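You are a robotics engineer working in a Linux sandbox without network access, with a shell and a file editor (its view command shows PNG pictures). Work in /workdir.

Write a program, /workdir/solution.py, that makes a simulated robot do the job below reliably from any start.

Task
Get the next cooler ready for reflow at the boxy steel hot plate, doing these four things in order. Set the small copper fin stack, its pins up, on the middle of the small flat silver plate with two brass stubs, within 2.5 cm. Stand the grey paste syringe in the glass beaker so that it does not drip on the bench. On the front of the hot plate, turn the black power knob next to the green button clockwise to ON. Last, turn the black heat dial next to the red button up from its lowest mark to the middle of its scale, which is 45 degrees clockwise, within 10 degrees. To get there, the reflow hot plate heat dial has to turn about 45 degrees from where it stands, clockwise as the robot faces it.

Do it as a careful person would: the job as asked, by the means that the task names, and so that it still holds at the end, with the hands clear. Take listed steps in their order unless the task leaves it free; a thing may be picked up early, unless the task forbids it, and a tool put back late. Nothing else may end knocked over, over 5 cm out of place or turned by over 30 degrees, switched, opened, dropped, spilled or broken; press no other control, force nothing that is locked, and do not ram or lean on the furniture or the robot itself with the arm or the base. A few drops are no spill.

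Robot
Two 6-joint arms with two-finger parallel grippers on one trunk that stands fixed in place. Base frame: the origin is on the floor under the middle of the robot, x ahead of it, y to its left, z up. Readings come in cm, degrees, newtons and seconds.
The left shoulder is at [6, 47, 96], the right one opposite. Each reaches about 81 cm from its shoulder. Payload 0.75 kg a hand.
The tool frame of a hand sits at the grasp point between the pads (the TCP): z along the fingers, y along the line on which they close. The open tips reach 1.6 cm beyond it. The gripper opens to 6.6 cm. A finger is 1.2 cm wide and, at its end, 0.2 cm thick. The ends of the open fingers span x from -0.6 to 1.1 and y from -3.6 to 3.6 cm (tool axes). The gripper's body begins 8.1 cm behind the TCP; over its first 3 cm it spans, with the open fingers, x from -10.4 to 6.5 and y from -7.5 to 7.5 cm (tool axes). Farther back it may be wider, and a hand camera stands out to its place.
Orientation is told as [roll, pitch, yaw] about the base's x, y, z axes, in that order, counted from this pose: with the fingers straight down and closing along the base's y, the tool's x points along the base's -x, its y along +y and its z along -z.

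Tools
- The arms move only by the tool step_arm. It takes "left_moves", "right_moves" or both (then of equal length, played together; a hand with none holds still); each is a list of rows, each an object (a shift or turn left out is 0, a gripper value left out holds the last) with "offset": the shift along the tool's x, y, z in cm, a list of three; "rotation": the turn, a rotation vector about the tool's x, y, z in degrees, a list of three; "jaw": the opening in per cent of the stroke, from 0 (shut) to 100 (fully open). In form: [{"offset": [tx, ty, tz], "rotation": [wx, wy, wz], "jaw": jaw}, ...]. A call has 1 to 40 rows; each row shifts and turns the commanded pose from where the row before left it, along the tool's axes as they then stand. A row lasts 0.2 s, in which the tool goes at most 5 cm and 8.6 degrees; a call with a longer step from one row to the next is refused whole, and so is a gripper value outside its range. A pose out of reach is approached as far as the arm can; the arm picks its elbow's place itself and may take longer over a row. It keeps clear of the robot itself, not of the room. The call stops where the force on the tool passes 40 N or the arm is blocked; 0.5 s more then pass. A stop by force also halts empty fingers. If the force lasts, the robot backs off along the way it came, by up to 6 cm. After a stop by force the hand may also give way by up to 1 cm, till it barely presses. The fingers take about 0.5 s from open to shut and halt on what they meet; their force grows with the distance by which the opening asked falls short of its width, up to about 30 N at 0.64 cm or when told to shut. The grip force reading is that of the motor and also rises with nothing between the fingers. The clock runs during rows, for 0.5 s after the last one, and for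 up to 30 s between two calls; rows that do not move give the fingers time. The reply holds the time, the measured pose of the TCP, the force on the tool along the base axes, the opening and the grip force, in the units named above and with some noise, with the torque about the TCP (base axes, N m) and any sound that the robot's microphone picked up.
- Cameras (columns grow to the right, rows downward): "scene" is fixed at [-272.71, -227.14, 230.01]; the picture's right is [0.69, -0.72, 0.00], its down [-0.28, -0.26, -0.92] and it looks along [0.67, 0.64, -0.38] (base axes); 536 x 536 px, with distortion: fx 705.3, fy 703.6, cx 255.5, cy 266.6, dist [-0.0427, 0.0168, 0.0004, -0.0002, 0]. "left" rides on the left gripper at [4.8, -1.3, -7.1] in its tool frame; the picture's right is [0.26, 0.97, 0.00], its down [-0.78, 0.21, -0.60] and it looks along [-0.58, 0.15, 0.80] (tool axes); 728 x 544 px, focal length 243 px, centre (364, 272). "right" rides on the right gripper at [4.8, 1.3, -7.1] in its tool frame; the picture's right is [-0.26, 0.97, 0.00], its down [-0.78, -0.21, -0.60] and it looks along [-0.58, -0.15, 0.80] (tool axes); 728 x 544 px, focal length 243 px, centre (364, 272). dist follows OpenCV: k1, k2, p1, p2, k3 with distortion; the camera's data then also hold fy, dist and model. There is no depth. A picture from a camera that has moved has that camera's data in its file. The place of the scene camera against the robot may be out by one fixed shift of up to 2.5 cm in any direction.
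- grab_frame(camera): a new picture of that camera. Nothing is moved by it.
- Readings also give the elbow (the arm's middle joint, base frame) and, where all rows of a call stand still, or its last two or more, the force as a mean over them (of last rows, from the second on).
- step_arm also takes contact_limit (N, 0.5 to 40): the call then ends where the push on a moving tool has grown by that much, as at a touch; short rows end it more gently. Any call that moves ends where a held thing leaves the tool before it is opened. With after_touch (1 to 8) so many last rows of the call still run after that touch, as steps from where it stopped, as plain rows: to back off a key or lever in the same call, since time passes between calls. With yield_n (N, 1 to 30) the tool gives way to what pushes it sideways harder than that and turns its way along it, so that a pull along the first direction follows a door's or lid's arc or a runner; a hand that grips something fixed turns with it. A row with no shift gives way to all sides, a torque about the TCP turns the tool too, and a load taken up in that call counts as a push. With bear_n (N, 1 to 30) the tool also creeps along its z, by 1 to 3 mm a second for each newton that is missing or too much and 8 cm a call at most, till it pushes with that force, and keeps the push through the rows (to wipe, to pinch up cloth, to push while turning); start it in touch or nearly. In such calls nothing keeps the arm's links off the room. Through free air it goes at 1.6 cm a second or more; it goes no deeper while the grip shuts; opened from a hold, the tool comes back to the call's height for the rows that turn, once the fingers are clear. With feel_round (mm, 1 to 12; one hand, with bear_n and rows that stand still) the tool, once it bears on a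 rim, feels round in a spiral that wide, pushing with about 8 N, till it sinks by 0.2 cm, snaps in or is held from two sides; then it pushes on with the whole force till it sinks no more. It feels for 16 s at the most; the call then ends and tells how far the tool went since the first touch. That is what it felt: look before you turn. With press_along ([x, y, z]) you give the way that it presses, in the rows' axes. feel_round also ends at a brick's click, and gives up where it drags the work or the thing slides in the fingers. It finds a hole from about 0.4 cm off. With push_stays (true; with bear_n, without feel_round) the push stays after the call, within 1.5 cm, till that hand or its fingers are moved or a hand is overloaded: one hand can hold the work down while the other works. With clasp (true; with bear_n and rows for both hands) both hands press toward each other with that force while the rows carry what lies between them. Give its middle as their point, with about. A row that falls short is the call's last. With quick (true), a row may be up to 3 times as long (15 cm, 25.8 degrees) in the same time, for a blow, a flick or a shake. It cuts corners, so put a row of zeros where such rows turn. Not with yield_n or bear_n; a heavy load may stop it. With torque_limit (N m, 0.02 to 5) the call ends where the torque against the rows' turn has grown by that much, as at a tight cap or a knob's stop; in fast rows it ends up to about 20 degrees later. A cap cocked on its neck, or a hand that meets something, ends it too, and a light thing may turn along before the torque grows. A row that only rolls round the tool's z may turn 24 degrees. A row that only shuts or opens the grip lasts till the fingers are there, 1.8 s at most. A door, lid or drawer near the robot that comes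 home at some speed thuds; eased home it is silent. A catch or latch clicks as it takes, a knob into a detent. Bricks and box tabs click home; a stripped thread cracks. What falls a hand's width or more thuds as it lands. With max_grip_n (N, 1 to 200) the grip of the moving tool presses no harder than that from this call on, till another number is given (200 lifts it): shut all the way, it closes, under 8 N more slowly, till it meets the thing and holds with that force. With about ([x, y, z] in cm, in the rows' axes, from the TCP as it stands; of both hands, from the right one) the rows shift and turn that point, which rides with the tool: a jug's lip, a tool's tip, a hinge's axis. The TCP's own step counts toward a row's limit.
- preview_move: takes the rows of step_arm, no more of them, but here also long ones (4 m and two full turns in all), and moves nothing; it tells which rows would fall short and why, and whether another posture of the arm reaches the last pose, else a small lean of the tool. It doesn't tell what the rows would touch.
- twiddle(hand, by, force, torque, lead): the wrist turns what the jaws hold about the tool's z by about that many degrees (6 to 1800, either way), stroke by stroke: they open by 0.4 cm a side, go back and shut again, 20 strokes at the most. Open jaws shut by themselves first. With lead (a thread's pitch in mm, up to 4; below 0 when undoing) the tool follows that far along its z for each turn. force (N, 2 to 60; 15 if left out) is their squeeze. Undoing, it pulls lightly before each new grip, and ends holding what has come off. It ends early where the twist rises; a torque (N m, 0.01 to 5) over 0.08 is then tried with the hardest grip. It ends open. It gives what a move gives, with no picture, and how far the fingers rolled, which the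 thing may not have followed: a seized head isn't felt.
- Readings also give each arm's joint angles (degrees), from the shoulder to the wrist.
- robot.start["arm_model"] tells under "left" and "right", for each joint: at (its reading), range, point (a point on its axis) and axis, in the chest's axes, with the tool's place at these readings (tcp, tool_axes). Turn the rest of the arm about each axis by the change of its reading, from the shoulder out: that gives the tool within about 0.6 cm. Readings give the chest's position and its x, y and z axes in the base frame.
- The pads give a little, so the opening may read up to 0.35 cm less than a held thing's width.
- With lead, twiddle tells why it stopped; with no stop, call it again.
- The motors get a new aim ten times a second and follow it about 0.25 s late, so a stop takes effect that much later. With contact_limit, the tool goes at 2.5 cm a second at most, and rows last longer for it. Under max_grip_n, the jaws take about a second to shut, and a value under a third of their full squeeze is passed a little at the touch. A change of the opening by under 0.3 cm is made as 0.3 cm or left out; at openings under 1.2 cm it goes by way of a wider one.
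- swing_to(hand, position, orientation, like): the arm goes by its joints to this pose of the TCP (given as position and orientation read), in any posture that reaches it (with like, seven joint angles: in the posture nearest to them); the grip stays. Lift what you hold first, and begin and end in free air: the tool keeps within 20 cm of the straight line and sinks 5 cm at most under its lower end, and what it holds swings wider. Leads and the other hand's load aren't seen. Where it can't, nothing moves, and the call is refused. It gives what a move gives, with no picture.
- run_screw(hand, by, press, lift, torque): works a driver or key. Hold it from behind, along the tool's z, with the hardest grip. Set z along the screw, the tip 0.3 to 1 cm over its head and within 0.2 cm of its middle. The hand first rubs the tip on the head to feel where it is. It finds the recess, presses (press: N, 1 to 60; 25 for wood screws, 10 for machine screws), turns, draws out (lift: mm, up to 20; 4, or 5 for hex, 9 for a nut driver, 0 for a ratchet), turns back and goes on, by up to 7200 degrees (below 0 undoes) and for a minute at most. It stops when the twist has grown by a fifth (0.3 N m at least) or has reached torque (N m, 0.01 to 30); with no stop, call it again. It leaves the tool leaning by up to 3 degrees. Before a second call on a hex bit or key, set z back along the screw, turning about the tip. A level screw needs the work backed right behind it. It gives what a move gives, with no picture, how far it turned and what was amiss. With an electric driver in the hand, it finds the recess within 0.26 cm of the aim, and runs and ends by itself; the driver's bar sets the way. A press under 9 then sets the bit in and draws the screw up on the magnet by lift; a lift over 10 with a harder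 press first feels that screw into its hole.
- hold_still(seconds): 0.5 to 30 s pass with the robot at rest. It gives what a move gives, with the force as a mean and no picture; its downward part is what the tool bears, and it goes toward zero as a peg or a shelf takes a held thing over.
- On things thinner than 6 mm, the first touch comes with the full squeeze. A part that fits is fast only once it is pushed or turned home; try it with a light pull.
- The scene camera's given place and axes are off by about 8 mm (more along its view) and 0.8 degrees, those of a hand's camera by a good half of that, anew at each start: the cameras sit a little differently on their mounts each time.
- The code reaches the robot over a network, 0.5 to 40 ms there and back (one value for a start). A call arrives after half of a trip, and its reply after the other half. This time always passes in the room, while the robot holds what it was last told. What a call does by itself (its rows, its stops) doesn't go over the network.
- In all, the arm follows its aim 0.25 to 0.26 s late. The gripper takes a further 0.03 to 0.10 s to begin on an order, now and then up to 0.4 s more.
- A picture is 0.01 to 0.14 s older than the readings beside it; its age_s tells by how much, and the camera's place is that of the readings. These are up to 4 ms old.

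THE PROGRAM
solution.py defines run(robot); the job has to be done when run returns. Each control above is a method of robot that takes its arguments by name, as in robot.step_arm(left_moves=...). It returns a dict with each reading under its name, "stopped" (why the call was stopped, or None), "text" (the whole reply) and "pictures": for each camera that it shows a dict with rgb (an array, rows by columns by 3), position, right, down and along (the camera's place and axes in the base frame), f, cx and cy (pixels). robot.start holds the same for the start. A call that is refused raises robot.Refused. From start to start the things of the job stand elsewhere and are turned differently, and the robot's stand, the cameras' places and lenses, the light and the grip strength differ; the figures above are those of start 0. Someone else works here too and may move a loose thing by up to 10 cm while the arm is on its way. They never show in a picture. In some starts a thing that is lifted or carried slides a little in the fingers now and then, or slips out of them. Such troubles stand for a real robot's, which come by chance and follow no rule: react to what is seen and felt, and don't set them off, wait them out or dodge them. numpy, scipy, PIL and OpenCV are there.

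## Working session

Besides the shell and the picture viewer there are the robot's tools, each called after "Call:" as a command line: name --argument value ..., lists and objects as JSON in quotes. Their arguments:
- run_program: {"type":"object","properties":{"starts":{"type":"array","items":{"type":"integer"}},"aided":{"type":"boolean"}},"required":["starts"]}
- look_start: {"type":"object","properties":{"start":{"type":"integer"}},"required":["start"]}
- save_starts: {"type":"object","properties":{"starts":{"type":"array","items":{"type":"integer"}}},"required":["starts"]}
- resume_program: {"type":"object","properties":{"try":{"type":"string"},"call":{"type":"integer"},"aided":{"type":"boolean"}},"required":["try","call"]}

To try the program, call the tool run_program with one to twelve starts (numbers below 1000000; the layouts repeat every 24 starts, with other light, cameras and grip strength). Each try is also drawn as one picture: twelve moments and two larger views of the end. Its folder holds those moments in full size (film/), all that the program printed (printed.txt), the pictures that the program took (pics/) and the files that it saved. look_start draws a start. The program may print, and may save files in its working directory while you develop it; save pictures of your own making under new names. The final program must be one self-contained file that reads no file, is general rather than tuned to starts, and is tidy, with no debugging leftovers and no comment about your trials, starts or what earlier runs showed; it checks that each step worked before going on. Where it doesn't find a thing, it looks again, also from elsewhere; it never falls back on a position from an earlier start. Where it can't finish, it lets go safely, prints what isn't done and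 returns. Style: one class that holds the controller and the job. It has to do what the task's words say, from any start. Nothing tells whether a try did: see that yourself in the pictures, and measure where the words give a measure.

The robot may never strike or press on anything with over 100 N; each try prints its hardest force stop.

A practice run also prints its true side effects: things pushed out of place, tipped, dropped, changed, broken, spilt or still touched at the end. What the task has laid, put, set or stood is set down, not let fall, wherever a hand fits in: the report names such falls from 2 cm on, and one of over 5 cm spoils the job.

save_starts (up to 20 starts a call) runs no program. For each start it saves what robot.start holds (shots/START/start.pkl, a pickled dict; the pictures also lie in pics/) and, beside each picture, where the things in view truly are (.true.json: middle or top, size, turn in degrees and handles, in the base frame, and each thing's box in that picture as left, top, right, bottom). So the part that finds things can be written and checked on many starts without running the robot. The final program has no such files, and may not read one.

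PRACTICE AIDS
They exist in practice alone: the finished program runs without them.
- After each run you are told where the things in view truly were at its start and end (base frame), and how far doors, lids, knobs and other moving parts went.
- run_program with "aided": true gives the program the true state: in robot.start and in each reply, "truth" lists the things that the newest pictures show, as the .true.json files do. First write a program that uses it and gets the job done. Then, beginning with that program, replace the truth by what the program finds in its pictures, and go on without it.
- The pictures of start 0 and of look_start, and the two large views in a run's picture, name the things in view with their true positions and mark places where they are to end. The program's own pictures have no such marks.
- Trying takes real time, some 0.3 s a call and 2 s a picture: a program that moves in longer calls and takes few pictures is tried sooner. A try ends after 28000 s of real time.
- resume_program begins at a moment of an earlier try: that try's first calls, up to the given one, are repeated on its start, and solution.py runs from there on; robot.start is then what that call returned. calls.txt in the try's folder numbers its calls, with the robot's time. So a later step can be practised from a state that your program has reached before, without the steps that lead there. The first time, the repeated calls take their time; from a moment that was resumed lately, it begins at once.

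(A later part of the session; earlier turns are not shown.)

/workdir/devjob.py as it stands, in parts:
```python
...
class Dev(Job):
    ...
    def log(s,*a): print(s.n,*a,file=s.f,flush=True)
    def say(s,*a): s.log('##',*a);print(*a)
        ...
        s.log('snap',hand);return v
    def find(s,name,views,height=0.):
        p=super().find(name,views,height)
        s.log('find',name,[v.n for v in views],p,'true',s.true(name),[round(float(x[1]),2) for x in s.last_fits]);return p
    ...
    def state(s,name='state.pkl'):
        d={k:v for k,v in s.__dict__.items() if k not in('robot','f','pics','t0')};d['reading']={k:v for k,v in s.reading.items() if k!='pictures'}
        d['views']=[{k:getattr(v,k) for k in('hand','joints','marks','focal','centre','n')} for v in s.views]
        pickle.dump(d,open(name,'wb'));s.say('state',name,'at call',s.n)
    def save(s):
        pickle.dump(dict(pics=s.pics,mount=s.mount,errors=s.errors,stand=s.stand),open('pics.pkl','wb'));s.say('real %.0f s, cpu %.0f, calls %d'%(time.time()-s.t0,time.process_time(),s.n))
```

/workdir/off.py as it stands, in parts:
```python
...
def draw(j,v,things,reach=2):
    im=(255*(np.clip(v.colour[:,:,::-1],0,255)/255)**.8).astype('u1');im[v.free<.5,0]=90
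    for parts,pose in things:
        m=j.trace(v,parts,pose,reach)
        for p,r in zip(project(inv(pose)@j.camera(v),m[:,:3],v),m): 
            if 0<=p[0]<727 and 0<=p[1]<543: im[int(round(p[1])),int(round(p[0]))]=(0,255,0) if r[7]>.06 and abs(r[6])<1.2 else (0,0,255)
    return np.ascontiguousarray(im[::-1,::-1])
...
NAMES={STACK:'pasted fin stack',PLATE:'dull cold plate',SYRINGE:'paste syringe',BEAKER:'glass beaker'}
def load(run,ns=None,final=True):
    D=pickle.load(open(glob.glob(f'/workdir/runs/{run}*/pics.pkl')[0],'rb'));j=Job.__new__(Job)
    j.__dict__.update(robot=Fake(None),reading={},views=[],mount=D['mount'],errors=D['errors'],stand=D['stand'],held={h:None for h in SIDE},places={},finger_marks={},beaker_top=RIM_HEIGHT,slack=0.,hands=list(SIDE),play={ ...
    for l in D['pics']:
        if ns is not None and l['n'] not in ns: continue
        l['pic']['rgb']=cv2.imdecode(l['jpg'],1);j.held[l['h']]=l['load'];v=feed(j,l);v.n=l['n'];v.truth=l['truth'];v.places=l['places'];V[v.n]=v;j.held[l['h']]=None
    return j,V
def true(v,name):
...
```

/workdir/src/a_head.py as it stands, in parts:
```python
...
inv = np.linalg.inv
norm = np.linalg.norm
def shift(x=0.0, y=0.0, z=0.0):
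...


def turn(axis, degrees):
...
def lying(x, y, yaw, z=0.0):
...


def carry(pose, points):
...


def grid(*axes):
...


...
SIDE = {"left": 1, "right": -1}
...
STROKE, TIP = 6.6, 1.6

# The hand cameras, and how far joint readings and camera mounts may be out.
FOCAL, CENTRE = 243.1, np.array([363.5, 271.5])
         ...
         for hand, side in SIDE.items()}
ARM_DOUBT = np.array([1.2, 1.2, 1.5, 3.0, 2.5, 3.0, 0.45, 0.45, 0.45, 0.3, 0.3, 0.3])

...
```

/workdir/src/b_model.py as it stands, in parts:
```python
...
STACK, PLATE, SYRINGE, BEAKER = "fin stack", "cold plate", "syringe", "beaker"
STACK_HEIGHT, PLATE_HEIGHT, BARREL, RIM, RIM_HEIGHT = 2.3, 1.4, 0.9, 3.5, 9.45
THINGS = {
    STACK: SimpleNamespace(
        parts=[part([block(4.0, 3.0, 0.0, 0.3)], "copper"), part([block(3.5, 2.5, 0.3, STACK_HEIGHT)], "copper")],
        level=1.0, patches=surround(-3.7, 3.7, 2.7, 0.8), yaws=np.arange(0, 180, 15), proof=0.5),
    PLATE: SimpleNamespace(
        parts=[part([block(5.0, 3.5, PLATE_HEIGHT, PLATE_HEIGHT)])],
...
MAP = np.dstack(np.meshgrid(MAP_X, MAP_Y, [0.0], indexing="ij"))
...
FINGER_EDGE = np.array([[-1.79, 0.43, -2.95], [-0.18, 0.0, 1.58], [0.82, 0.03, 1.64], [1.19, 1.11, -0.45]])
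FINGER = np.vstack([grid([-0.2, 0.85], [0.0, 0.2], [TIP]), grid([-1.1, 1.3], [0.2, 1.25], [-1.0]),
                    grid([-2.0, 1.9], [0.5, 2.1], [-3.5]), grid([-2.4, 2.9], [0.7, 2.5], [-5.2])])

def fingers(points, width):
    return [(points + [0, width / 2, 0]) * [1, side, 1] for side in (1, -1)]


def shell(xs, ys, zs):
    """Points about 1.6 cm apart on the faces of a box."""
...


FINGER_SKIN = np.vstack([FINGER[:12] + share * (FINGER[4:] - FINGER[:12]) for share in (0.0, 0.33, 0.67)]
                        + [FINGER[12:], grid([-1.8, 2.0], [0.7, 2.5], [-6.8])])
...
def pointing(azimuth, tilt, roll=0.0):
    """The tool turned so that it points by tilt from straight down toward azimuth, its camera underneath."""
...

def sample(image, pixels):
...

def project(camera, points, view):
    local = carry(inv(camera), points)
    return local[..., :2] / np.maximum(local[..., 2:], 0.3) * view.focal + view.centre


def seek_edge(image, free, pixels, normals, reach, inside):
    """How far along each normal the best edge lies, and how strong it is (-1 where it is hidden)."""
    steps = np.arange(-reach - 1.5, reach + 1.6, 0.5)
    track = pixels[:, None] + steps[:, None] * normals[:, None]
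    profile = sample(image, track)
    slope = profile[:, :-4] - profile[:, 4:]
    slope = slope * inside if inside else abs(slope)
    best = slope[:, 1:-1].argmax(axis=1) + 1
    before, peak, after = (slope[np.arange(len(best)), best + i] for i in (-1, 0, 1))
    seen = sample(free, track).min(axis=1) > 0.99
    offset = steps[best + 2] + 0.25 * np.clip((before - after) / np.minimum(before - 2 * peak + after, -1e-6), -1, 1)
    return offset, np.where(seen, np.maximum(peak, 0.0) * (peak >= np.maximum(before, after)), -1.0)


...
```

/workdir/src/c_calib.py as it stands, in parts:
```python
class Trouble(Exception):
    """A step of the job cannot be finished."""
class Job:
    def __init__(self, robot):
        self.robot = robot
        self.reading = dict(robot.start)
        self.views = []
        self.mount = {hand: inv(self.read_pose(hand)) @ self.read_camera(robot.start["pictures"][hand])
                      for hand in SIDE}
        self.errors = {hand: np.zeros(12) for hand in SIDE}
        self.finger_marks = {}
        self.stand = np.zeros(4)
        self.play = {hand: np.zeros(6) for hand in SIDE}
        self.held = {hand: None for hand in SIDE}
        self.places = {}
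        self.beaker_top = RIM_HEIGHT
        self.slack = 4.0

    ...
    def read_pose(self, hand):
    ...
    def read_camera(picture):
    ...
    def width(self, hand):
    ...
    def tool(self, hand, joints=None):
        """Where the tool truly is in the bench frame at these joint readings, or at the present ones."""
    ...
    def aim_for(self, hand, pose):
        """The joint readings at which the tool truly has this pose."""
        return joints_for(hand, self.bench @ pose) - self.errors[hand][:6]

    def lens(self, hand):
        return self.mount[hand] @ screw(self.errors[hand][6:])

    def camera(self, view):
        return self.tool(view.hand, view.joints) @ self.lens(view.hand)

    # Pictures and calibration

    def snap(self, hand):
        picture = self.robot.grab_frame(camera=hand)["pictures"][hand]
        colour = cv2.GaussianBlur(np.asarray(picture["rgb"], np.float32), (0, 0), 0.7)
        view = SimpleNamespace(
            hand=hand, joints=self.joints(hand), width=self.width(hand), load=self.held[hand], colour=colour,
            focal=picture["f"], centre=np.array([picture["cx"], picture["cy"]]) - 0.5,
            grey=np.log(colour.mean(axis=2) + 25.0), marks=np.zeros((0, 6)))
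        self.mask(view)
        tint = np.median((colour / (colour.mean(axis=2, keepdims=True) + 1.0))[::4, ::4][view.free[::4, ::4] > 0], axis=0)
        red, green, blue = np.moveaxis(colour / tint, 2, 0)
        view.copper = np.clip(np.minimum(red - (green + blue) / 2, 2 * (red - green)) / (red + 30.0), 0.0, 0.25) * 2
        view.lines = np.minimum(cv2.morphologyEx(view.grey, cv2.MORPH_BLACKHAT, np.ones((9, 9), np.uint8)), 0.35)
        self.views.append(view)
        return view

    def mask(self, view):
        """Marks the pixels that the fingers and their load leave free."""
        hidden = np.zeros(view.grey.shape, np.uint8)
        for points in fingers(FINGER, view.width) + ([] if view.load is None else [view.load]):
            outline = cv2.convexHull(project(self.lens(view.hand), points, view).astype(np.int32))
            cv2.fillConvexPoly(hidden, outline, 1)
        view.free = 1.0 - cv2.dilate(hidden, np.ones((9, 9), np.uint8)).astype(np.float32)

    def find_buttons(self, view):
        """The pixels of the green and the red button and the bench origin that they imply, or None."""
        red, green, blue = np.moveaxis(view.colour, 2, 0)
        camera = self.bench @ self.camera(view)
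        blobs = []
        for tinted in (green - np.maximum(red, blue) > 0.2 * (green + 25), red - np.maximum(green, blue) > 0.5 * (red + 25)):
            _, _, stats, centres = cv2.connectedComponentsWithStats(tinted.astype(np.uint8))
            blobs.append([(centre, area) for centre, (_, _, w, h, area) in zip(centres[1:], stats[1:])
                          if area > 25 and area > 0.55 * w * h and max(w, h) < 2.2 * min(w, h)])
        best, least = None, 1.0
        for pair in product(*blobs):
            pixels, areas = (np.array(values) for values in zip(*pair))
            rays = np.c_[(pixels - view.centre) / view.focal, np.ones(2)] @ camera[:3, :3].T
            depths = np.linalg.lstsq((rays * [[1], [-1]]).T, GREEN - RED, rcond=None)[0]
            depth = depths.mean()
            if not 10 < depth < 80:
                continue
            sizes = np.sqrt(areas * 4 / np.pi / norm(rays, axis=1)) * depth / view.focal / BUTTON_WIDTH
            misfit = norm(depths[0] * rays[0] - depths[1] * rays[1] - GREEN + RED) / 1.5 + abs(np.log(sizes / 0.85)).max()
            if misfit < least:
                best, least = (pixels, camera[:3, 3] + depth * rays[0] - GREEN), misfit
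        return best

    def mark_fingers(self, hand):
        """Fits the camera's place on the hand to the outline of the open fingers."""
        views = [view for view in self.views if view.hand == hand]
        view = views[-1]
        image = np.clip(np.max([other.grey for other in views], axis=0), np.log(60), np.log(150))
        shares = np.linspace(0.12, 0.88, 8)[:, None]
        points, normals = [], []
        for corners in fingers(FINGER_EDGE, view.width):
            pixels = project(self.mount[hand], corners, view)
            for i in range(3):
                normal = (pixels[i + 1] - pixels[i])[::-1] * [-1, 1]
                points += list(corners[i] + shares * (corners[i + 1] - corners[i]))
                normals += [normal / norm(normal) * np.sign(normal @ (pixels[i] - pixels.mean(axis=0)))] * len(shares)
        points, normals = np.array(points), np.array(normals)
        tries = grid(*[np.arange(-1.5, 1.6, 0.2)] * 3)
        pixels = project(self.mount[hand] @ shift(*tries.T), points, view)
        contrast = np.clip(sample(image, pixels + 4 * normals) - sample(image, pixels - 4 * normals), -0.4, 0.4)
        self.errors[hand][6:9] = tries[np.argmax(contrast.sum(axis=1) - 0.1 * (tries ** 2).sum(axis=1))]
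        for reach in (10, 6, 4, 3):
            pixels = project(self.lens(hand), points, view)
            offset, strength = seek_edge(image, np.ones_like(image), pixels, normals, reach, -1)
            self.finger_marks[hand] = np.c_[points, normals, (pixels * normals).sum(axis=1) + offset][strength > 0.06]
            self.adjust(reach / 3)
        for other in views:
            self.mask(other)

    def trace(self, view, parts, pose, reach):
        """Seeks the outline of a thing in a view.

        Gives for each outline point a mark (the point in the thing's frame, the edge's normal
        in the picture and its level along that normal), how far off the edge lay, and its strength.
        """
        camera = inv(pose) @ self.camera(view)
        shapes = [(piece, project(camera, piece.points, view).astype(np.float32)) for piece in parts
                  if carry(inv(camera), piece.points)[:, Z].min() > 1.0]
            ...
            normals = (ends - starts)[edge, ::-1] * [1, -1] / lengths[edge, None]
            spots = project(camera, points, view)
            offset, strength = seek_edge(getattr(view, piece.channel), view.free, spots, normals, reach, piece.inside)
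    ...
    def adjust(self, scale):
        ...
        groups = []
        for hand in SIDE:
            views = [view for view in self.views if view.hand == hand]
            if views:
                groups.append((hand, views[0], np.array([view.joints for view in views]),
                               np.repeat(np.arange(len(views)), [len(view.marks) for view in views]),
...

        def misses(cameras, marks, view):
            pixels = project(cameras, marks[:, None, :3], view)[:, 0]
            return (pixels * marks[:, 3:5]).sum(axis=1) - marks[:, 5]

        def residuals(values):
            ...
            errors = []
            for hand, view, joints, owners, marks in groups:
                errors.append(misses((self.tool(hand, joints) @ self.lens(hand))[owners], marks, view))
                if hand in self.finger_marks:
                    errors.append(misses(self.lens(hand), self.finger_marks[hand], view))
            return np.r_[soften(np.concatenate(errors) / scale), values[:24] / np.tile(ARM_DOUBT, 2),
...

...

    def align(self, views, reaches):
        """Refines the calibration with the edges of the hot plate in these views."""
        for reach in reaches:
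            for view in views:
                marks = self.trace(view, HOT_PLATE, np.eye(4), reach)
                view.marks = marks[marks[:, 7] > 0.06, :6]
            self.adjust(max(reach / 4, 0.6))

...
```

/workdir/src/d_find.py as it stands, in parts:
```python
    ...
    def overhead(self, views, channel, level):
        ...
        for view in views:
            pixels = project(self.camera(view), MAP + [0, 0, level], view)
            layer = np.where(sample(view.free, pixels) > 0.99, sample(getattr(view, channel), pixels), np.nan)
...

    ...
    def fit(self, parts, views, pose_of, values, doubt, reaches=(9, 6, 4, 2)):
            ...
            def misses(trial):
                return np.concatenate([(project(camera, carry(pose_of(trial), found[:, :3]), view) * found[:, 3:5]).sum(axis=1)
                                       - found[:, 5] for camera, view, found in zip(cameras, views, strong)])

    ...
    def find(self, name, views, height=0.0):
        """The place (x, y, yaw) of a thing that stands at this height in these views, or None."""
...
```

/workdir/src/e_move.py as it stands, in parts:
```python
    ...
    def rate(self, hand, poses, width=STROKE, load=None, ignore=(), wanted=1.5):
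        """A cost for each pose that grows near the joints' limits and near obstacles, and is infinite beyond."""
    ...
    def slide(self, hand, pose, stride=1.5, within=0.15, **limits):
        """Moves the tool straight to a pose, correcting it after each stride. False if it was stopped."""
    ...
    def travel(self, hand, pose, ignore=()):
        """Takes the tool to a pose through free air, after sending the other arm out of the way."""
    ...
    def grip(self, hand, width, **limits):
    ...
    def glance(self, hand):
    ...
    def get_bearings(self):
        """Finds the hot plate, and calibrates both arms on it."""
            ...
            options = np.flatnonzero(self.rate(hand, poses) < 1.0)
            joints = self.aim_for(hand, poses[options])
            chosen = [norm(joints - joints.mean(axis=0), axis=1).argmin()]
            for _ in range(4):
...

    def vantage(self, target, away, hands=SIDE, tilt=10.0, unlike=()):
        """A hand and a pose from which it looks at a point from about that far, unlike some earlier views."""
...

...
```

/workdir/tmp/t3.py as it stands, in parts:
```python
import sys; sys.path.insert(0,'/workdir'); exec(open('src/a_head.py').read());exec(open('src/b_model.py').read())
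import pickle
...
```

View /workdir/tmp/a.png

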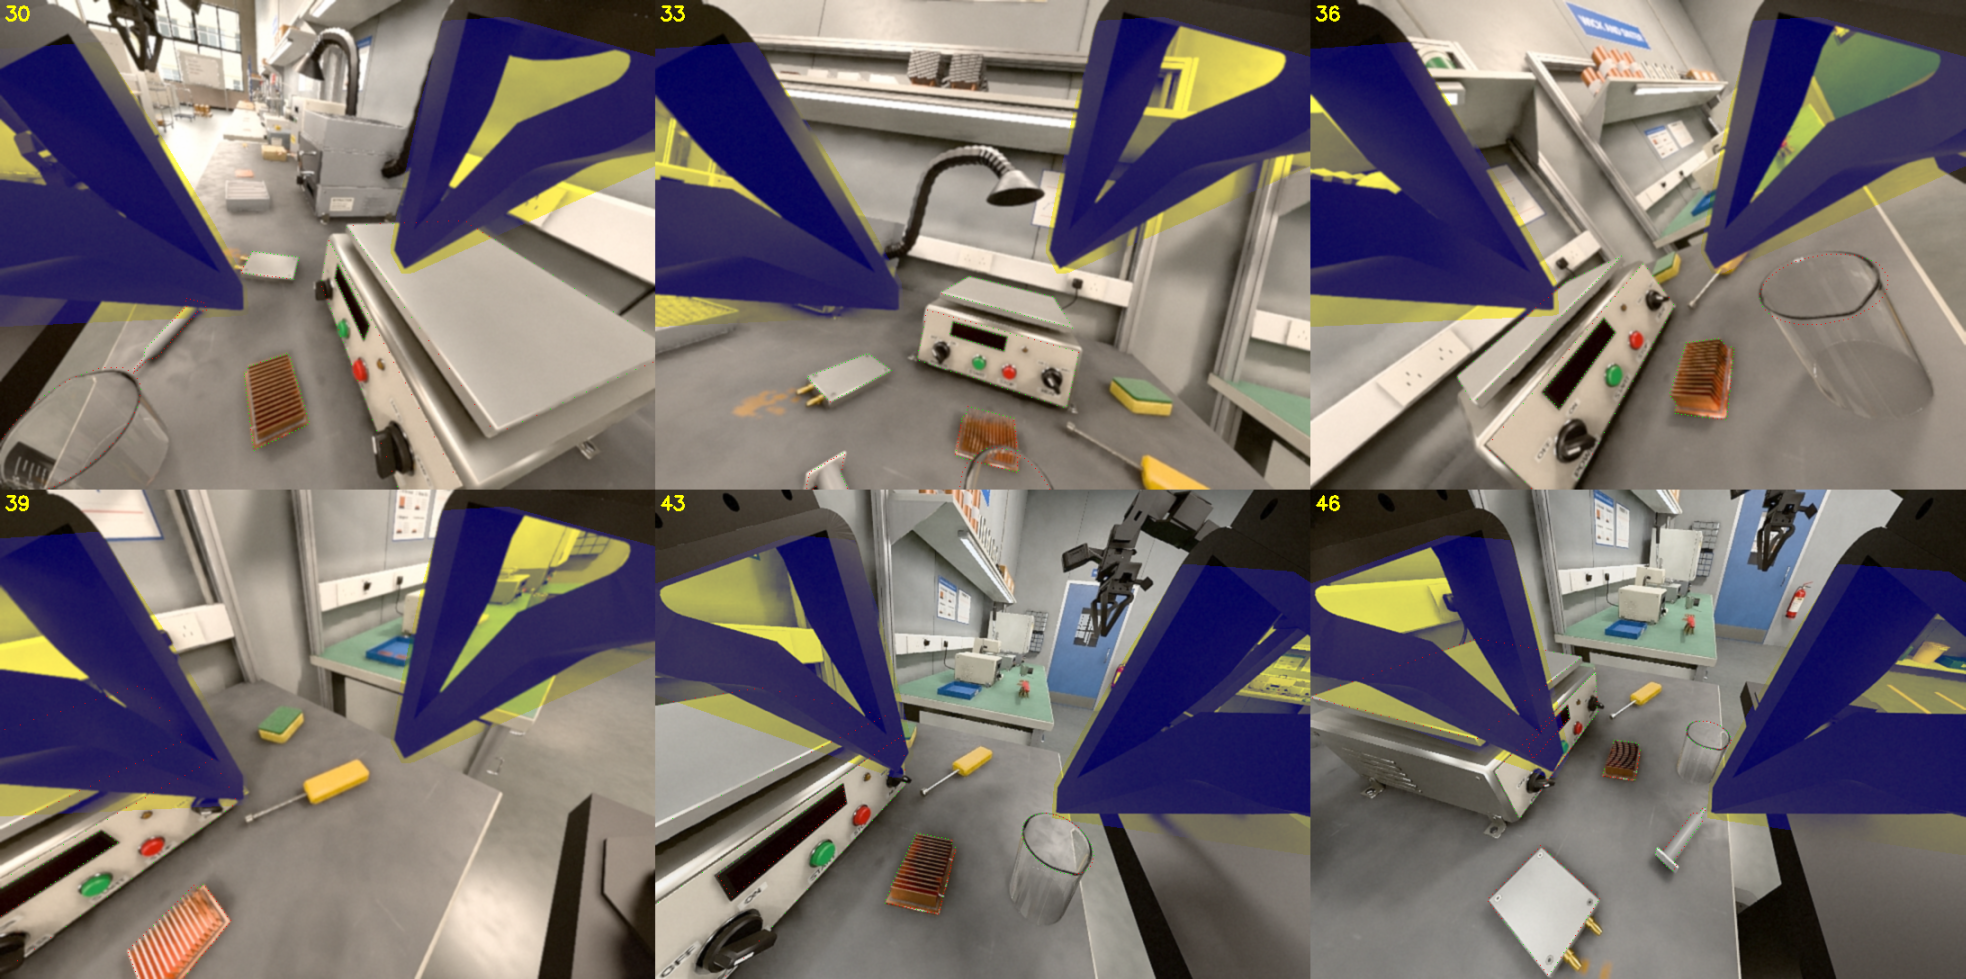

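```bash
cd /workdir; python - <<'EOF'
import re
s=open('src/a_head.py').read()
a=s.index('# The hand cameras');b=s.index('ARM_DOUBT')
s=s[:a]+"# How far the six joint readings and the shift and turn of a hand camera's mount may be out.\n"+s[b:]
open('src/a_head.py','w').write(s)
s=open('src/b_model.py').read()
a=s.index('def project(');b=s.index('def seek_edge')
s=s[:a]+s[b:]
s=s.replace("def fingers(points","PALM = grid([-3.6, 1.5], [-7.5, 7.5], [-6.6, -7.6])\n\n\ndef fingers(points") if 0 else s
open('src/b_model.py','w').write(s)
s=open('src/c_calib.py').read()
s=s.replace('''        self.mount = {hand: inv(self.read_pose(hand)) @ self.read_camera(robot.start["pictures"][hand])
                      for hand in SIDE}
''','''        self.optics = {hand: robot.start["pictures"][hand] for hand in SIDE}
        self.mount = {hand: inv(self.read_pose(hand)) @ self.read_camera(self.optics[hand]) for hand in SIDE}
        self.hands = []
''')
s=s.replace('''    # Pictures and calibration
''','''    def project(self, hand, camera, points):
        """The pixels at which a hand's camera sees points; its pose is given in their frame."""
        local, optics = carry(inv(camera), points), self.optics[hand]
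        return local[..., :2] / np.maximum(local[..., 2:], 0.3) * optics["f"] + [optics["cx"] - 0.5, optics["cy"] - 0.5]

    # Pictures and calibration
''')
s=s.replace('''            focal=picture["f"], centre=np.array([picture["cx"], picture["cy"]]) - 0.5,
''','')
s=s.replace('''view = SimpleNamespace(
            hand=hand, joints=self.joints(hand), width=self.width(hand), load=self.held[hand], colour=colour,
            grey=np.log(colour.mean(axis=2) + 25.0), marks=np.zeros((0, 6)))
        self.mask(view)
''','''view = SimpleNamespace(hand=hand, joints=self.joints(hand), colour=colour, grey=np.log(colour.mean(axis=2) + 25.0),
                               free=self.free_pixels(hand), marks=np.zeros((0, 6)))
''')
a=s.index('    def mask(self');b=s.index('    def find_buttons')
s=s[:a]+'''    def free_pixels(self, hand):
        """The mask of the pixels that the fingers and their load leave free."""
        hidden = np.zeros(np.shape(self.optics[hand]["rgb"])[:2], np.uint8)
        for points in fingers(FINGER, self.width(hand)) + ([] if self.held[hand] is None else [self.held[hand]]):
            cv2.fillConvexPoly(hidden, cv2.convexHull(self.project(hand, self.lens(hand), points).astype(np.int32)), 1)
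        return 1.0 - cv2.dilate(hidden, np.ones((9, 9), np.uint8)).astype(np.float32)

'''+s[b:]
s=s.replace('''        camera = self.bench @ self.camera(view)
''','''        camera, optics = self.bench @ self.camera(view), self.optics[view.hand]
''').replace("(pixels - view.centre) / view.focal",'(pixels - [optics["cx"], optics["cy"]]) / optics["f"]').replace("view.focal",'optics["f"]')
s=s.replace('''        view = views[-1]
''','').replace("fingers(FINGER_EDGE, view.width)","fingers(FINGER_EDGE, self.width(hand))")
s=s.replace("project(self.mount[hand], corners, view)","self.project(hand, self.mount[hand], corners)")
s=s.replace("project(self.mount[hand] @ shift(*tries.T), points, view)","self.project(hand, self.mount[hand] @ shift(*tries.T), points)")
s=s.replace("project(self.lens(hand), points, view)","self.project(hand, self.lens(hand), points)")
s=s.replace('''        for other in views:
            self.mask(other)
''','''        for view in views:
            view.free = self.free_pixels(hand)
''').replace("[other.grey for other in views]","[view.grey for view in views]")
s=s.replace("project(camera, piece.points, view)","self.project(view.hand, camera, piece.points)").replace("spots = project(camera, points, view)","spots = self.project(view.hand, camera, points)")
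s=s.replace("groups.append((hand, views[0], np","groups.append((hand, np").replace("def misses(cameras, marks, view):","def misses(hand, cameras, marks):").replace("project(cameras, marks[:, None, :3], view)","self.project(hand, cameras, marks[:, None, :3])")
s=s.replace("for hand, view, joints, owners, marks in groups","for hand, joints, owners, marks in groups").replace("misses((self.tool(hand, joints) @ self.lens(hand))[owners], marks, view)","misses(hand, (self.tool(hand, joints) @ self.lens(hand))[owners], marks)").replace("misses(self.lens(hand), self.finger_marks[hand], view)","misses(hand, self.lens(hand), self.finger_marks[hand])")
s=s.replace('''        for hand in SIDE:
            self.mark_fingers(hand)''','''        for hand in self.hands:
            self.mark_fingers(hand)''')
open('src/c_calib.py','w').write(s)
s=open('src/d_find.py').read()
s=s.replace("project(self.camera(view), MAP + [0, 0, level], view)","self.project(view.hand, self.camera(view), MAP + [0, 0, level])")
s=s.replace("(project(camera, carry(pose_of(trial), found[:, :3]), view) *","(self.project(view.hand, camera, carry(pose_of(trial), found[:, :3])) *")
open('src/d_find.py','w').write(s)
s=open('src/e_move.py').read()
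s=s.replace('''            joints = self.aim_for(hand, poses[options])
''','''            if len(options) < 15:
                continue
            self.hands.append(hand)
            joints = self.aim_for(hand, poses[options])
''')
s=s[:s.index('    def vantage(')]+'''    def vantage(self, points, away, hands, tilt, unlike):
        """A hand and a pose from which it sees some points from about that far, unlike some earlier views."""
        azimuth, tilts, aside, back = grid(np.arange(-105, 106, 15), (0, 15, 30, 45, 60), (-0.05, 0.2), away + np.array([0, 5, 11, 20])).T
        poses = shift(*points.mean(axis=0)) @ pointing(azimuth, tilts) @ shift(aside * back, 0.0, -back)
        options = []
        for hand in hands:
            cameras = poses @ self.lens(hand)
            cost = self.rate(hand, poses, self.width(hand), self.held[hand], wanted=4.0) + abs(tilts - tilt) / 25 + (back - away) / 6
            cost += 15 * (1 - sample(self.free_pixels(hand), self.project(hand, cameras, points)).mean(axis=1))
            cost += abs(self.aim_for(hand, poses) - self.joints(hand)).max(axis=1) / 60
            for view in unlike:
                cost += 4 * np.exp(-norm(cameras[:, :3, 3] - self.camera(view)[:3, 3], axis=1) / 10)
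            options.append((cost.min(), hand, poses[cost.argmin()]))
        cost, hand, pose = min(options, key=lambda option: option[0])
        if not np.isfinite(cost):
            raise Trouble("no camera can be brought to look there")
        return hand, pose

    def look(self, points, away, hands=None, tilt=10.0, unlike=()):
        hand, pose = self.vantage(points, away, hands or self.hands, tilt, unlike)
        self.travel(hand, pose)
        return self.observe(hand)

    def observe(self, hand):
        view = self.glance(hand)
        self.align([view], (5, 2))
        return view

    def survey(self, unlike=()):
        """Views of the whole bench in front of the hot plate."""
        views = []
        for y in (-20.0, 0.0, 20.0):
            views.append(self.look(grid(np.arange(-28, -1, 3), y + np.arange(-12, 13, 3), [1.0]), 27.0, unlike=[*unlike, *views]))
        return views

    def note(self, name, views, height=0.0):
        """Updates the place of a thing from some views; False if they do not show it."""
        place = self.find(name, views, height)
        if place is not None:
            self.places[name] = place
        return place is not None

    def search(self, name):
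        """Finds a thing anew: near its last place first, then all over the bench, from ever other points."""
        views = []
        if name in self.places:
            x, y, _ = self.places[name]
            for away in (22.0, 28.0):
                views.append(self.look(grid(x + np.arange(-9, 10, 3), y + np.arange(-9, 10, 3), [THINGS[name].level]), away, unlike=views))
                if self.note(name, views):
                    return
        for _ in range(2):
            views += self.survey(views)
            if self.note(name, views[-3:]) or self.note(name, views):
                return
        raise Trouble(f"the {name} cannot be found")

'''
open('src/e_move.py','w').write(s)
s=open('devjob.py').read()
s=s.replace("'marks','focal','centre','n'","'marks','n'").replace("mount=s.mount,errors=s.errors","mount=s.mount,optics=s.optics,errors=s.errors").replace("def find(s,name,views,height=0.)","def find(s,name,views,height=0.)")
open('devjob.py','w').write(s)
s=open('off.py').read()
s=s.replace("project(inv(pose)@j.camera(v),m[:,:3],v)","j.project(v.hand,inv(pose)@j.camera(v),m[:,:3])").replace("mount=D['mount'],","mount=D['mount'],optics=D['optics'],")
s=s.replace(";im[v.free<.5,0]=90","")
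open('off.py','w').write(s)
EOF
cat > src/f_stack.py <<'EOF'
    # The fin stack

    def stack_plan(self, place, goals, goal_costs, hands):
        """The cheapest way to take the stack from a place to one of some goal poses: cost, hand, grasp and goal."""
        flip, tilt, along = grid((0, 180), (-12, 0, 12, 24, 34, 44), (0.0, -1.0, -2.0)).T
        grasps = turn(Z, flip) @ shift(along, 0.0, 0.7 + 0.5 * abs(np.sin(np.radians(tilt)))) @ pointing(0.0, tilt) @ inv(TIPS)
        best = np.inf, None, None, None
        for hand in hands:
            picks = lying(*place) @ grasps
            cost = self.rate(hand, picks, ignore=(STACK, "bench")) + self.rate(hand, shift(z=4.0) @ picks, ignore=(STACK,))
            cost += (tilt / 40) ** 2 + along ** 2
            for index in np.argsort(cost):
                if cost[index] >= best[0]:
                    break
                puts = goals @ grasps[index]
                totals = cost[index] + goal_costs + self.rate(hand, puts, ignore=(STACK, PLATE, "bench"))
                totals += self.rate(hand, shift(z=3.0) @ puts, ignore=(STACK, PLATE)) / 2
                if totals.min() < best[0]:
                    best = totals.min(), hand, grasps[index], goals[totals.argmin()]
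        return best

    def plate_goals(self):
        """Poses of the stack on the plate, and what each costs for being askew or off the middle."""
        x, y, yaw = self.places[PLATE]
        twist, back = grid(np.arange(0, 360, 15), (0.0, 0.8)).T
        return lying(x - back, y, yaw + twist, PLATE_HEIGHT), 1.5 * abs(np.sin(np.radians(twist))) + 2.0 * back

EOF
python - <<'EOF'
s=open('/workdir/src/b_model.py').read()
s=s.replace("FINGER_SKIN =","TIPS = shift(0.33, 0.0, TIP)\nFINGER_SKIN =")
open('/workdir/src/b_model.py','w').write(s)
EOF
cat > solution.py <<'EOF'
exec(open('/workdir/devjob.py').read())
def run(robot):
    j=Dev(robot)
    try:
        j.get_bearings()
        j.say(j.stand,j.errors)
        V=j.survey()
        for n in THINGS:
            j.note(n,j.views)
            j.say(n,j.places.get(n),j.true(n),np.array([x[1] for x in j.last_fits]))
        j.state()
        cost,h,g,goal=j.stack_plan(j.places[STACK],*j.plate_goals(),j.hands)
        j.say(cost,h)
        if h is None: return
        pick=lying(*j.places[STACK])@g
        j.travel(h,shift(z=5)@pick);v=j.observe(h);j.note(STACK,[v]);j.say(j.places[STACK],j.true(STACK))
        pick=lying(*j.places[STACK])@g
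        j.slide(h,shift(z=3)@pick)
        j.slide(h,pick,contact_limit=8);j.glance(h)
        j.grip(h,0);j.glance(h)
        g=inv(lying(*j.places[STACK]))@j.tool(h)
        j.held[h]=carry(inv(g),shell((-4,4),(-3,3),(0,2.3)));del j.places[STACK]
        j.slide(h,shift(z=3.5)@j.tool(h),within=.5);j.glance(h);j.say(j.truth[NAMES[STACK]])
        j.travel(h,shift(z=2.5)@goal@g);j.glance(h);j.say(j.truth[NAMES[STACK]])
        j.slide(h,shift(z=-.15)@goal@g,contact_limit=5);j.glance(h);j.say(j.truth[NAMES[STACK]])
        j.grip(h,6.6);j.held[h]=None
        j.slide(h,shift(z=5)@j.tool(h),within=.5);v=j.observe(h);j.note(STACK,[v],1.4);j.say(j.places[STACK],j.true(STACK),j.true(PLATE))
        j.state('state2.pkl')
    finally: j.save()
EOF
```

```text
(no output)
```

Call:
run_program --starts '[5,0,8]' --aided true

```text
start 5: the program crashed; ended at 117 s after 83 calls; force stops 0; side effects: none; picture: runs/008_start5/film.png
truly, at the start (base frame, cm): pasted fin stack middle [47.8, -6.9, 86.1], turned 97.0 degrees; dull cold plate middle [48.7, 16.9, 85.7], turned 161.0 degrees; paste syringe middle [34.7, 4.1, 85.9], turned -118.0 degrees; glass beaker middle [33.9, -8.7, 89.7], turned -59.0 degrees; reflow hot plate power switch middle [56.8, 4.8, 89.8], turned to 0.0 degrees (shut 0.0, open 90.0); reflow hot plate heat dial middle [56.8, -15.8, 91.0], turned to 0.0 degrees (shut 0.0, open 90.0); reflow hot plate stop button middle [57.3, -8.4, 89.8], slid to -0.0 (shut 0.0, open 0.4); reflow hot plate start button middle [57.3, -2.8, 89.8], slid to -0.0 (shut 0.0, open 0.4); contact thermometer middle [50.8, -28.6, 86.2], turned 70.0 degrees
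truly, at the end (base frame, cm): pasted fin stack middle [47.8, -6.9, 86.1], turned 97.0 degrees; dull cold plate middle [48.7, 16.9, 85.7], turned 161.0 degrees; paste syringe middle [34.7, 4.1, 85.9], turned -118.0 degrees; glass beaker middle [33.9, -8.7, 89.7], turned -59.0 degrees; reflow hot plate power switch middle [56.8, 4.8, 89.8], turned to 0.0 degrees (shut 0.0, open 90.0); reflow hot plate heat dial middle [56.8, -15.8, 91.0], turned to 0.0 degrees (shut 0.0, open 90.0); reflow hot plate start button middle [57.3, -2.8, 89.8], slid to -0.0 (shut 0.0, open 0.4); reflow hot plate stop button middle [57.3, -8.4, 89.8], slid to -0.0 (shut 0.0, open 0.4); fume extractor filter door middle [63.2, 49.5, 100.6], turned to 0.0 degrees (shut 0.0, open 110.0); new filter cartridge middle [45.0, 52.0, 87.0], turned -87.0 degrees; contact thermometer middle [50.8, -28.6, 86.2], turned 70.0 degrees; fume extractor power switch middle [62.8, 56.0, 91.0], turned to 0.0 degrees (shut 0.0, open 90.0)
truly, parts that move: reflow hot plate power switch turns from 0 (shut) to 90 (open) degrees: 0 at the start, 0 to 0 on the way, 0 at the end; reflow hot plate heat dial turns from 0 (shut) to 90 (open) degrees: 0 at the start, 0 to 0 on the way, 0 at the end; reflow hot plate stop button slides from 0 (shut) to 4 (open) mm: -0 at the start, -0 to -0 on the way, -0 at the end; reflow hot plate start button slides from 0 (shut) to 4 (open) mm: -0 at the start, -0 to -0 on the way, -0 at the end; fume extractor filter door turns from 0 (shut) to 110 (open) degrees: 0 at the start, 0 to 0 on the way, 0 at the end; fume extractor power switch turns from 0 (shut) to 90 (open) degrees: 0 at the start, 0 to 0 on the way, 0 at the end; soldering bench solder drawer slides from 0 (shut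) to 384 (open) mm: 0 at the start, 0 to 0 on the way, 0 at the end
[57.82 -4.69 84.75  0.55] {'left': array([ 0.3 ,  0.26,  0.25, -1.73,  0.93,  1.26, -0.31,  0.47,  0.69,  0.04,  0.45,  0.18]), 'right': array([ 1.26,  0.32,  0.03, -2.39, -0.97,  0.85, -0.21, -0.1 ,  0.83,  0.33, -0.36,  0.37])}
fin stack [-10.17  -1.87  96.51] [-10.1  -1.9  97. ] [0.79 0.16 0.34 0.19]
cold plate [ -8.49  21.66 160.34] [ -8.35  21.61 161.  ] [0.95 0.95 0.2  0.21]
syringe [-23.3    9.25 242.12] [ -23.2    9.1 -118. ] [0.74 0.45 0.18 0.24]
beaker [-23.89  -3.88   9.25] [-24.   -3.7 -59. ] [0.6  0.1  0.06 0.25]
state state.pkl at call 46
2.00748524165371 left
[-10.29  -1.79  96.47] [-10.1  -1.9  97. ]
{'name': 'pasted fin stack', 'centre': [47.8, -6.9, 86.1], 'size': [8.0, 6.0, 2.3], 'yaw': 97.0, 'tilt': 0, 'foot_top_z': [85.0, 87.3]}
{'name': 'pasted fin stack', 'centre': [47.8, -6.9, 86.1], 'size': [8.0, 6.0, 2.3], 'yaw': 97.0, 'tilt': 0, 'foot_top_z': [85.0, 87.3]}
{'name': 'pasted fin stack', 'centre': [47.8, -6.9, 86.1], 'size': [8.0, 6.0, 2.3], 'yaw': 97.0, 'tilt': 0, 'foot_top_z': [85.0, 87.3]}
real 118 s, cpu 24, calls 83
Traceback (most recent call last):
  File "solution.py", line 27, in run
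    j.slide(h,shift(z=5)@j.tool(h),within=.5);v=j.observe(h);j.note(STACK,[v],1.4);j.say(j.places[STACK],j.true(STACK),j.true(PLATE))
                                                                                         ~~~~~~~~^^^^^^^
KeyError: 'fin stack'

start 0: the program crashed; ended at 76 s after 46 calls; force stops 0; side effects: none; picture: runs/008_start0/film.png
truly, at the start (base frame, cm): pasted fin stack middle [64.3, -15.5, 86.1], turned -70.0 degrees; dull cold plate middle [60.7, 8.8, 85.7], turned 129.0 degrees; paste syringe middle [50.8, -8.1, 85.9], turned -162.0 degrees; glass beaker middle [45.6, -28.1, 89.7], turned 90.0 degrees; force stand middle [-138.1, -27.8, 97.5], turned -90.0 degrees; reflow hot plate power switch middle [66.8, -5.2, 89.8], turned to 0.0 degrees (shut 0.0, open 90.0); reflow hot plate heat dial middle [66.8, -25.8, 91.0], turned to 0.0 degrees (shut 0.0, open 90.0)
truly, at the end (base frame, cm): pasted fin stack middle [64.3, -15.5, 86.1], turned -70.0 degrees; dull cold plate middle [60.7, 8.8, 85.7], turned 129.0 degrees; paste syringe middle [50.8, -8.1, 85.9], turned -162.0 degrees; glass beaker middle [45.6, -28.1, 89.7], turned 90.0 degrees; force stand middle [-138.1, -27.8, 97.5], turned -90.0 degrees; reflow hot plate power switch middle [66.8, -5.2, 89.8], turned to 0.0 degrees (shut 0.0, open 90.0); reflow hot plate heat dial middle [66.8, -25.8, 91.0], turned to 0.0 degrees (shut 0.0, open 90.0); new filter cartridge middle [55.0, 42.0, 87.0], turned -87.0 degrees; reflow hot plate start button middle [67.3, -12.8, 89.8], slid to -0.0 (shut 0.0, open 0.4); fume extractor filter door middle [73.2, 39.5, 100.6], turned to 0.0 degrees (shut 0.0, open 110.0); contact thermometer middle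 [60.9, -38.6, 86.2], turned 70.0 degrees; reflow hot plate stop button middle [67.3, -18.4, 89.8], slid to -0.0 (shut 0.0, open 0.4)
truly, parts that move: reflow hot plate power switch turns from 0 (shut) to 90 (open) degrees: 0 at the start, 0 to 0 on the way, 0 at the end; reflow hot plate heat dial turns from 0 (shut) to 90 (open) degrees: 0 at the start, 0 to 0 on the way, 0 at the end; reflow hot plate start button slides from 0 (shut) to 4 (open) mm: -0 at the start, -0 to -0 on the way, -0 at the end; reflow hot plate stop button slides from 0 (shut) to 4 (open) mm: -0 at the start, -0 to -0 on the way, -0 at the end; fume extractor filter door turns from 0 (shut) to 110 (open) degrees: 0 at the start, 0 to 0 on the way, 0 at the end
[ 68.39 -14.95  84.71   0.25] {'left': array([ 0.75,  0.72, -0.81, -2.43, -0.37, -1.07, -0.18, -0.2 ,  1.32,  0.39, -0.32, -0.1 ]), 'right': array([ 0.49,  0.35, -0.12, -1.41, -1.09, -0.29,  0.68, -0.22,  0.34, -0.1 ,  0.19, -0.03])}
fin stack None [ -3.6  -0.5 -70. ] [0.26 0.23 0.27 0.29]
cold plate [ -6.64  23.16 129.37] [ -6.63  23.1  129.  ] [0.94 0.19 0.2  0.08]
syringe [-17.1    6.91 197.63] [ -17.1    6.9 -162. ] [0.9  0.61 0.57 0.46]
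beaker [-22.38 -12.91  -0.43] [-22.3 -13.1  90. ] [0.76 0.38 0.19 0.44]
state state.pkl at call 46
real 82 s, cpu 17, calls 46
Traceback (most recent call last):
  File "solution.py", line 12, in run
    cost,h,g,goal=j.stack_plan(j.places[STACK],*j.plate_goals(),j.hands)
                               ~~~~~~~~^^^^^^^
KeyError: 'fin stack'

start 8: the program crashed; ended at 95 s after 70 calls; force stops 1, the hardest at 40 N; side effects: none; picture: runs/008_start8/film.png
truly, at the start (base frame, cm): pasted fin stack middle [54.9, 33.4, 86.1], turned 0.0 degrees; dull cold plate middle [55.1, 44.6, 85.7], turned 166.0 degrees; paste syringe middle [44.9, 36.5, 85.9], turned 79.0 degrees; glass beaker middle [39.3, 19.5, 89.7], turned 175.0 degrees; force stand middle [-143.1, 17.2, 97.5], turned -90.0 degrees; reflow hot plate power switch middle [61.8, 39.8, 89.8], turned to 0.0 degrees (shut 0.0, open 90.0); reflow hot plate heat dial middle [61.8, 19.2, 91.0], turned to 0.0 degrees (shut 0.0, open 90.0); hand brush middle [47.0, -72.0, 88.9], turned -85.0 degrees; reflow hot plate start button middle [62.3, 32.2, 89.8], slid to -0.0 (shut 0.0, open 0.4); reflow hot plate stop button middle [62.3, 26.6, 89.8], slid to -0.0 (shut 0.0, open 0.4)
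truly, at the end (base frame, cm): pasted fin stack middle [55.1, 28.0, 86.1], turned 2.0 degrees; dull cold plate middle [55.1, 44.6, 85.7], turned 166.0 degrees; paste syringe middle [44.9, 36.5, 85.9], turned 79.0 degrees; glass beaker middle [39.3, 19.5, 89.7], turned 175.0 degrees; force stand middle [-143.1, 17.2, 97.5], turned -90.0 degrees; reflow hot plate power switch middle [61.8, 39.8, 89.8], turned to 0.0 degrees (shut 0.0, open 90.0); reflow hot plate heat dial middle [61.8, 19.2, 91.0], turned to 0.0 degrees (shut 0.0, open 90.0); contact thermometer middle [56.8, 6.4, 86.2], turned 70.0 degrees; hand brush middle [47.0, -72.0, 88.9], turned -85.0 degrees
truly, parts that move: reflow hot plate power switch turns from 0 (shut) to 90 (open) degrees: 0 at the start, 0 to 0 on the way, 0 at the end; reflow hot plate heat dial turns from 0 (shut) to 90 (open) degrees: 0 at the start, 0 to 0 on the way, 0 at the end; reflow hot plate start button slides from 0 (shut) to 4 (open) mm: -0 at the start, -0 to -0 on the way, -0 at the end; reflow hot plate stop button slides from 0 (shut) to 4 (open) mm: -0 at the start, -0 to -0 on the way, -0 at the end; soldering bench solder drawer slides from 0 (shut) to 384 (open) mm: 0 at the start, 0 to 0 on the way, 0 at the end
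[63.42 30.27 84.81  0.35] {'left': array([ 0.02,  0.25, -0.1 , -0.76, -1.06,  1.41,  0.46, -0.39,  0.07,  0.37,  0.34, -0.25]), 'right': array([0., 0., 0., 0., 0., 0., 0., 0., 0., 0., 0., 0.])}
fin stack [ -8.06   3.42 178.92] [-8.   3.4  0. ] [0.86 0.87 0.14 0.19]
cold plate [ -7.01  14.41 165.94] [ -6.93  14.38 166.  ] [0.96 0.96 0.38 0.31]
syringe [-17.99   6.58  78.62] [-18.    6.5  79. ] [0.95 0.6  0.51 0.09]
beaker [-23.79 -10.47  -6.2 ] [-23.6 -10.5 175. ] [0.89 0.26 0.15 0.24]
state state.pkl at call 29
0.36 left
[-7.26 -1.89  1.67] [-7.8 -2.   2. ]
{'name': 'pasted fin stack', 'centre': [55.1, 28.0, 86.1], 'size': [8.0, 6.0, 2.3], 'yaw': 2.0, 'tilt': 0, 'foot_top_z': [85.0, 87.3]}
{'name': 'pasted fin stack', 'centre': [55.1, 28.0, 86.1], 'size': [8.0, 6.0, 2.3], 'yaw': 2.0, 'tilt': 0, 'foot_top_z': [85.0, 87.3]}
{'name': 'pasted fin stack', 'centre': [55.1, 28.0, 86.1], 'size': [8.0, 6.0, 2.3], 'yaw': 2.0, 'tilt': 0, 'foot_top_z': [85.0, 87.3]}
real 97 s, cpu 16, calls 70
Traceback (most recent call last):
  File "solution.py", line 27, in run
    j.slide(h,shift(z=5)@j.tool(h),within=.5);v=j.observe(h);j.note(STACK,[v],1.4);j.say(j.places[STACK],j.true(STACK),j.true(PLATE))
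                                                                                         ~~~~~~~~^^^^^^^
KeyError: 'fin stack'
```

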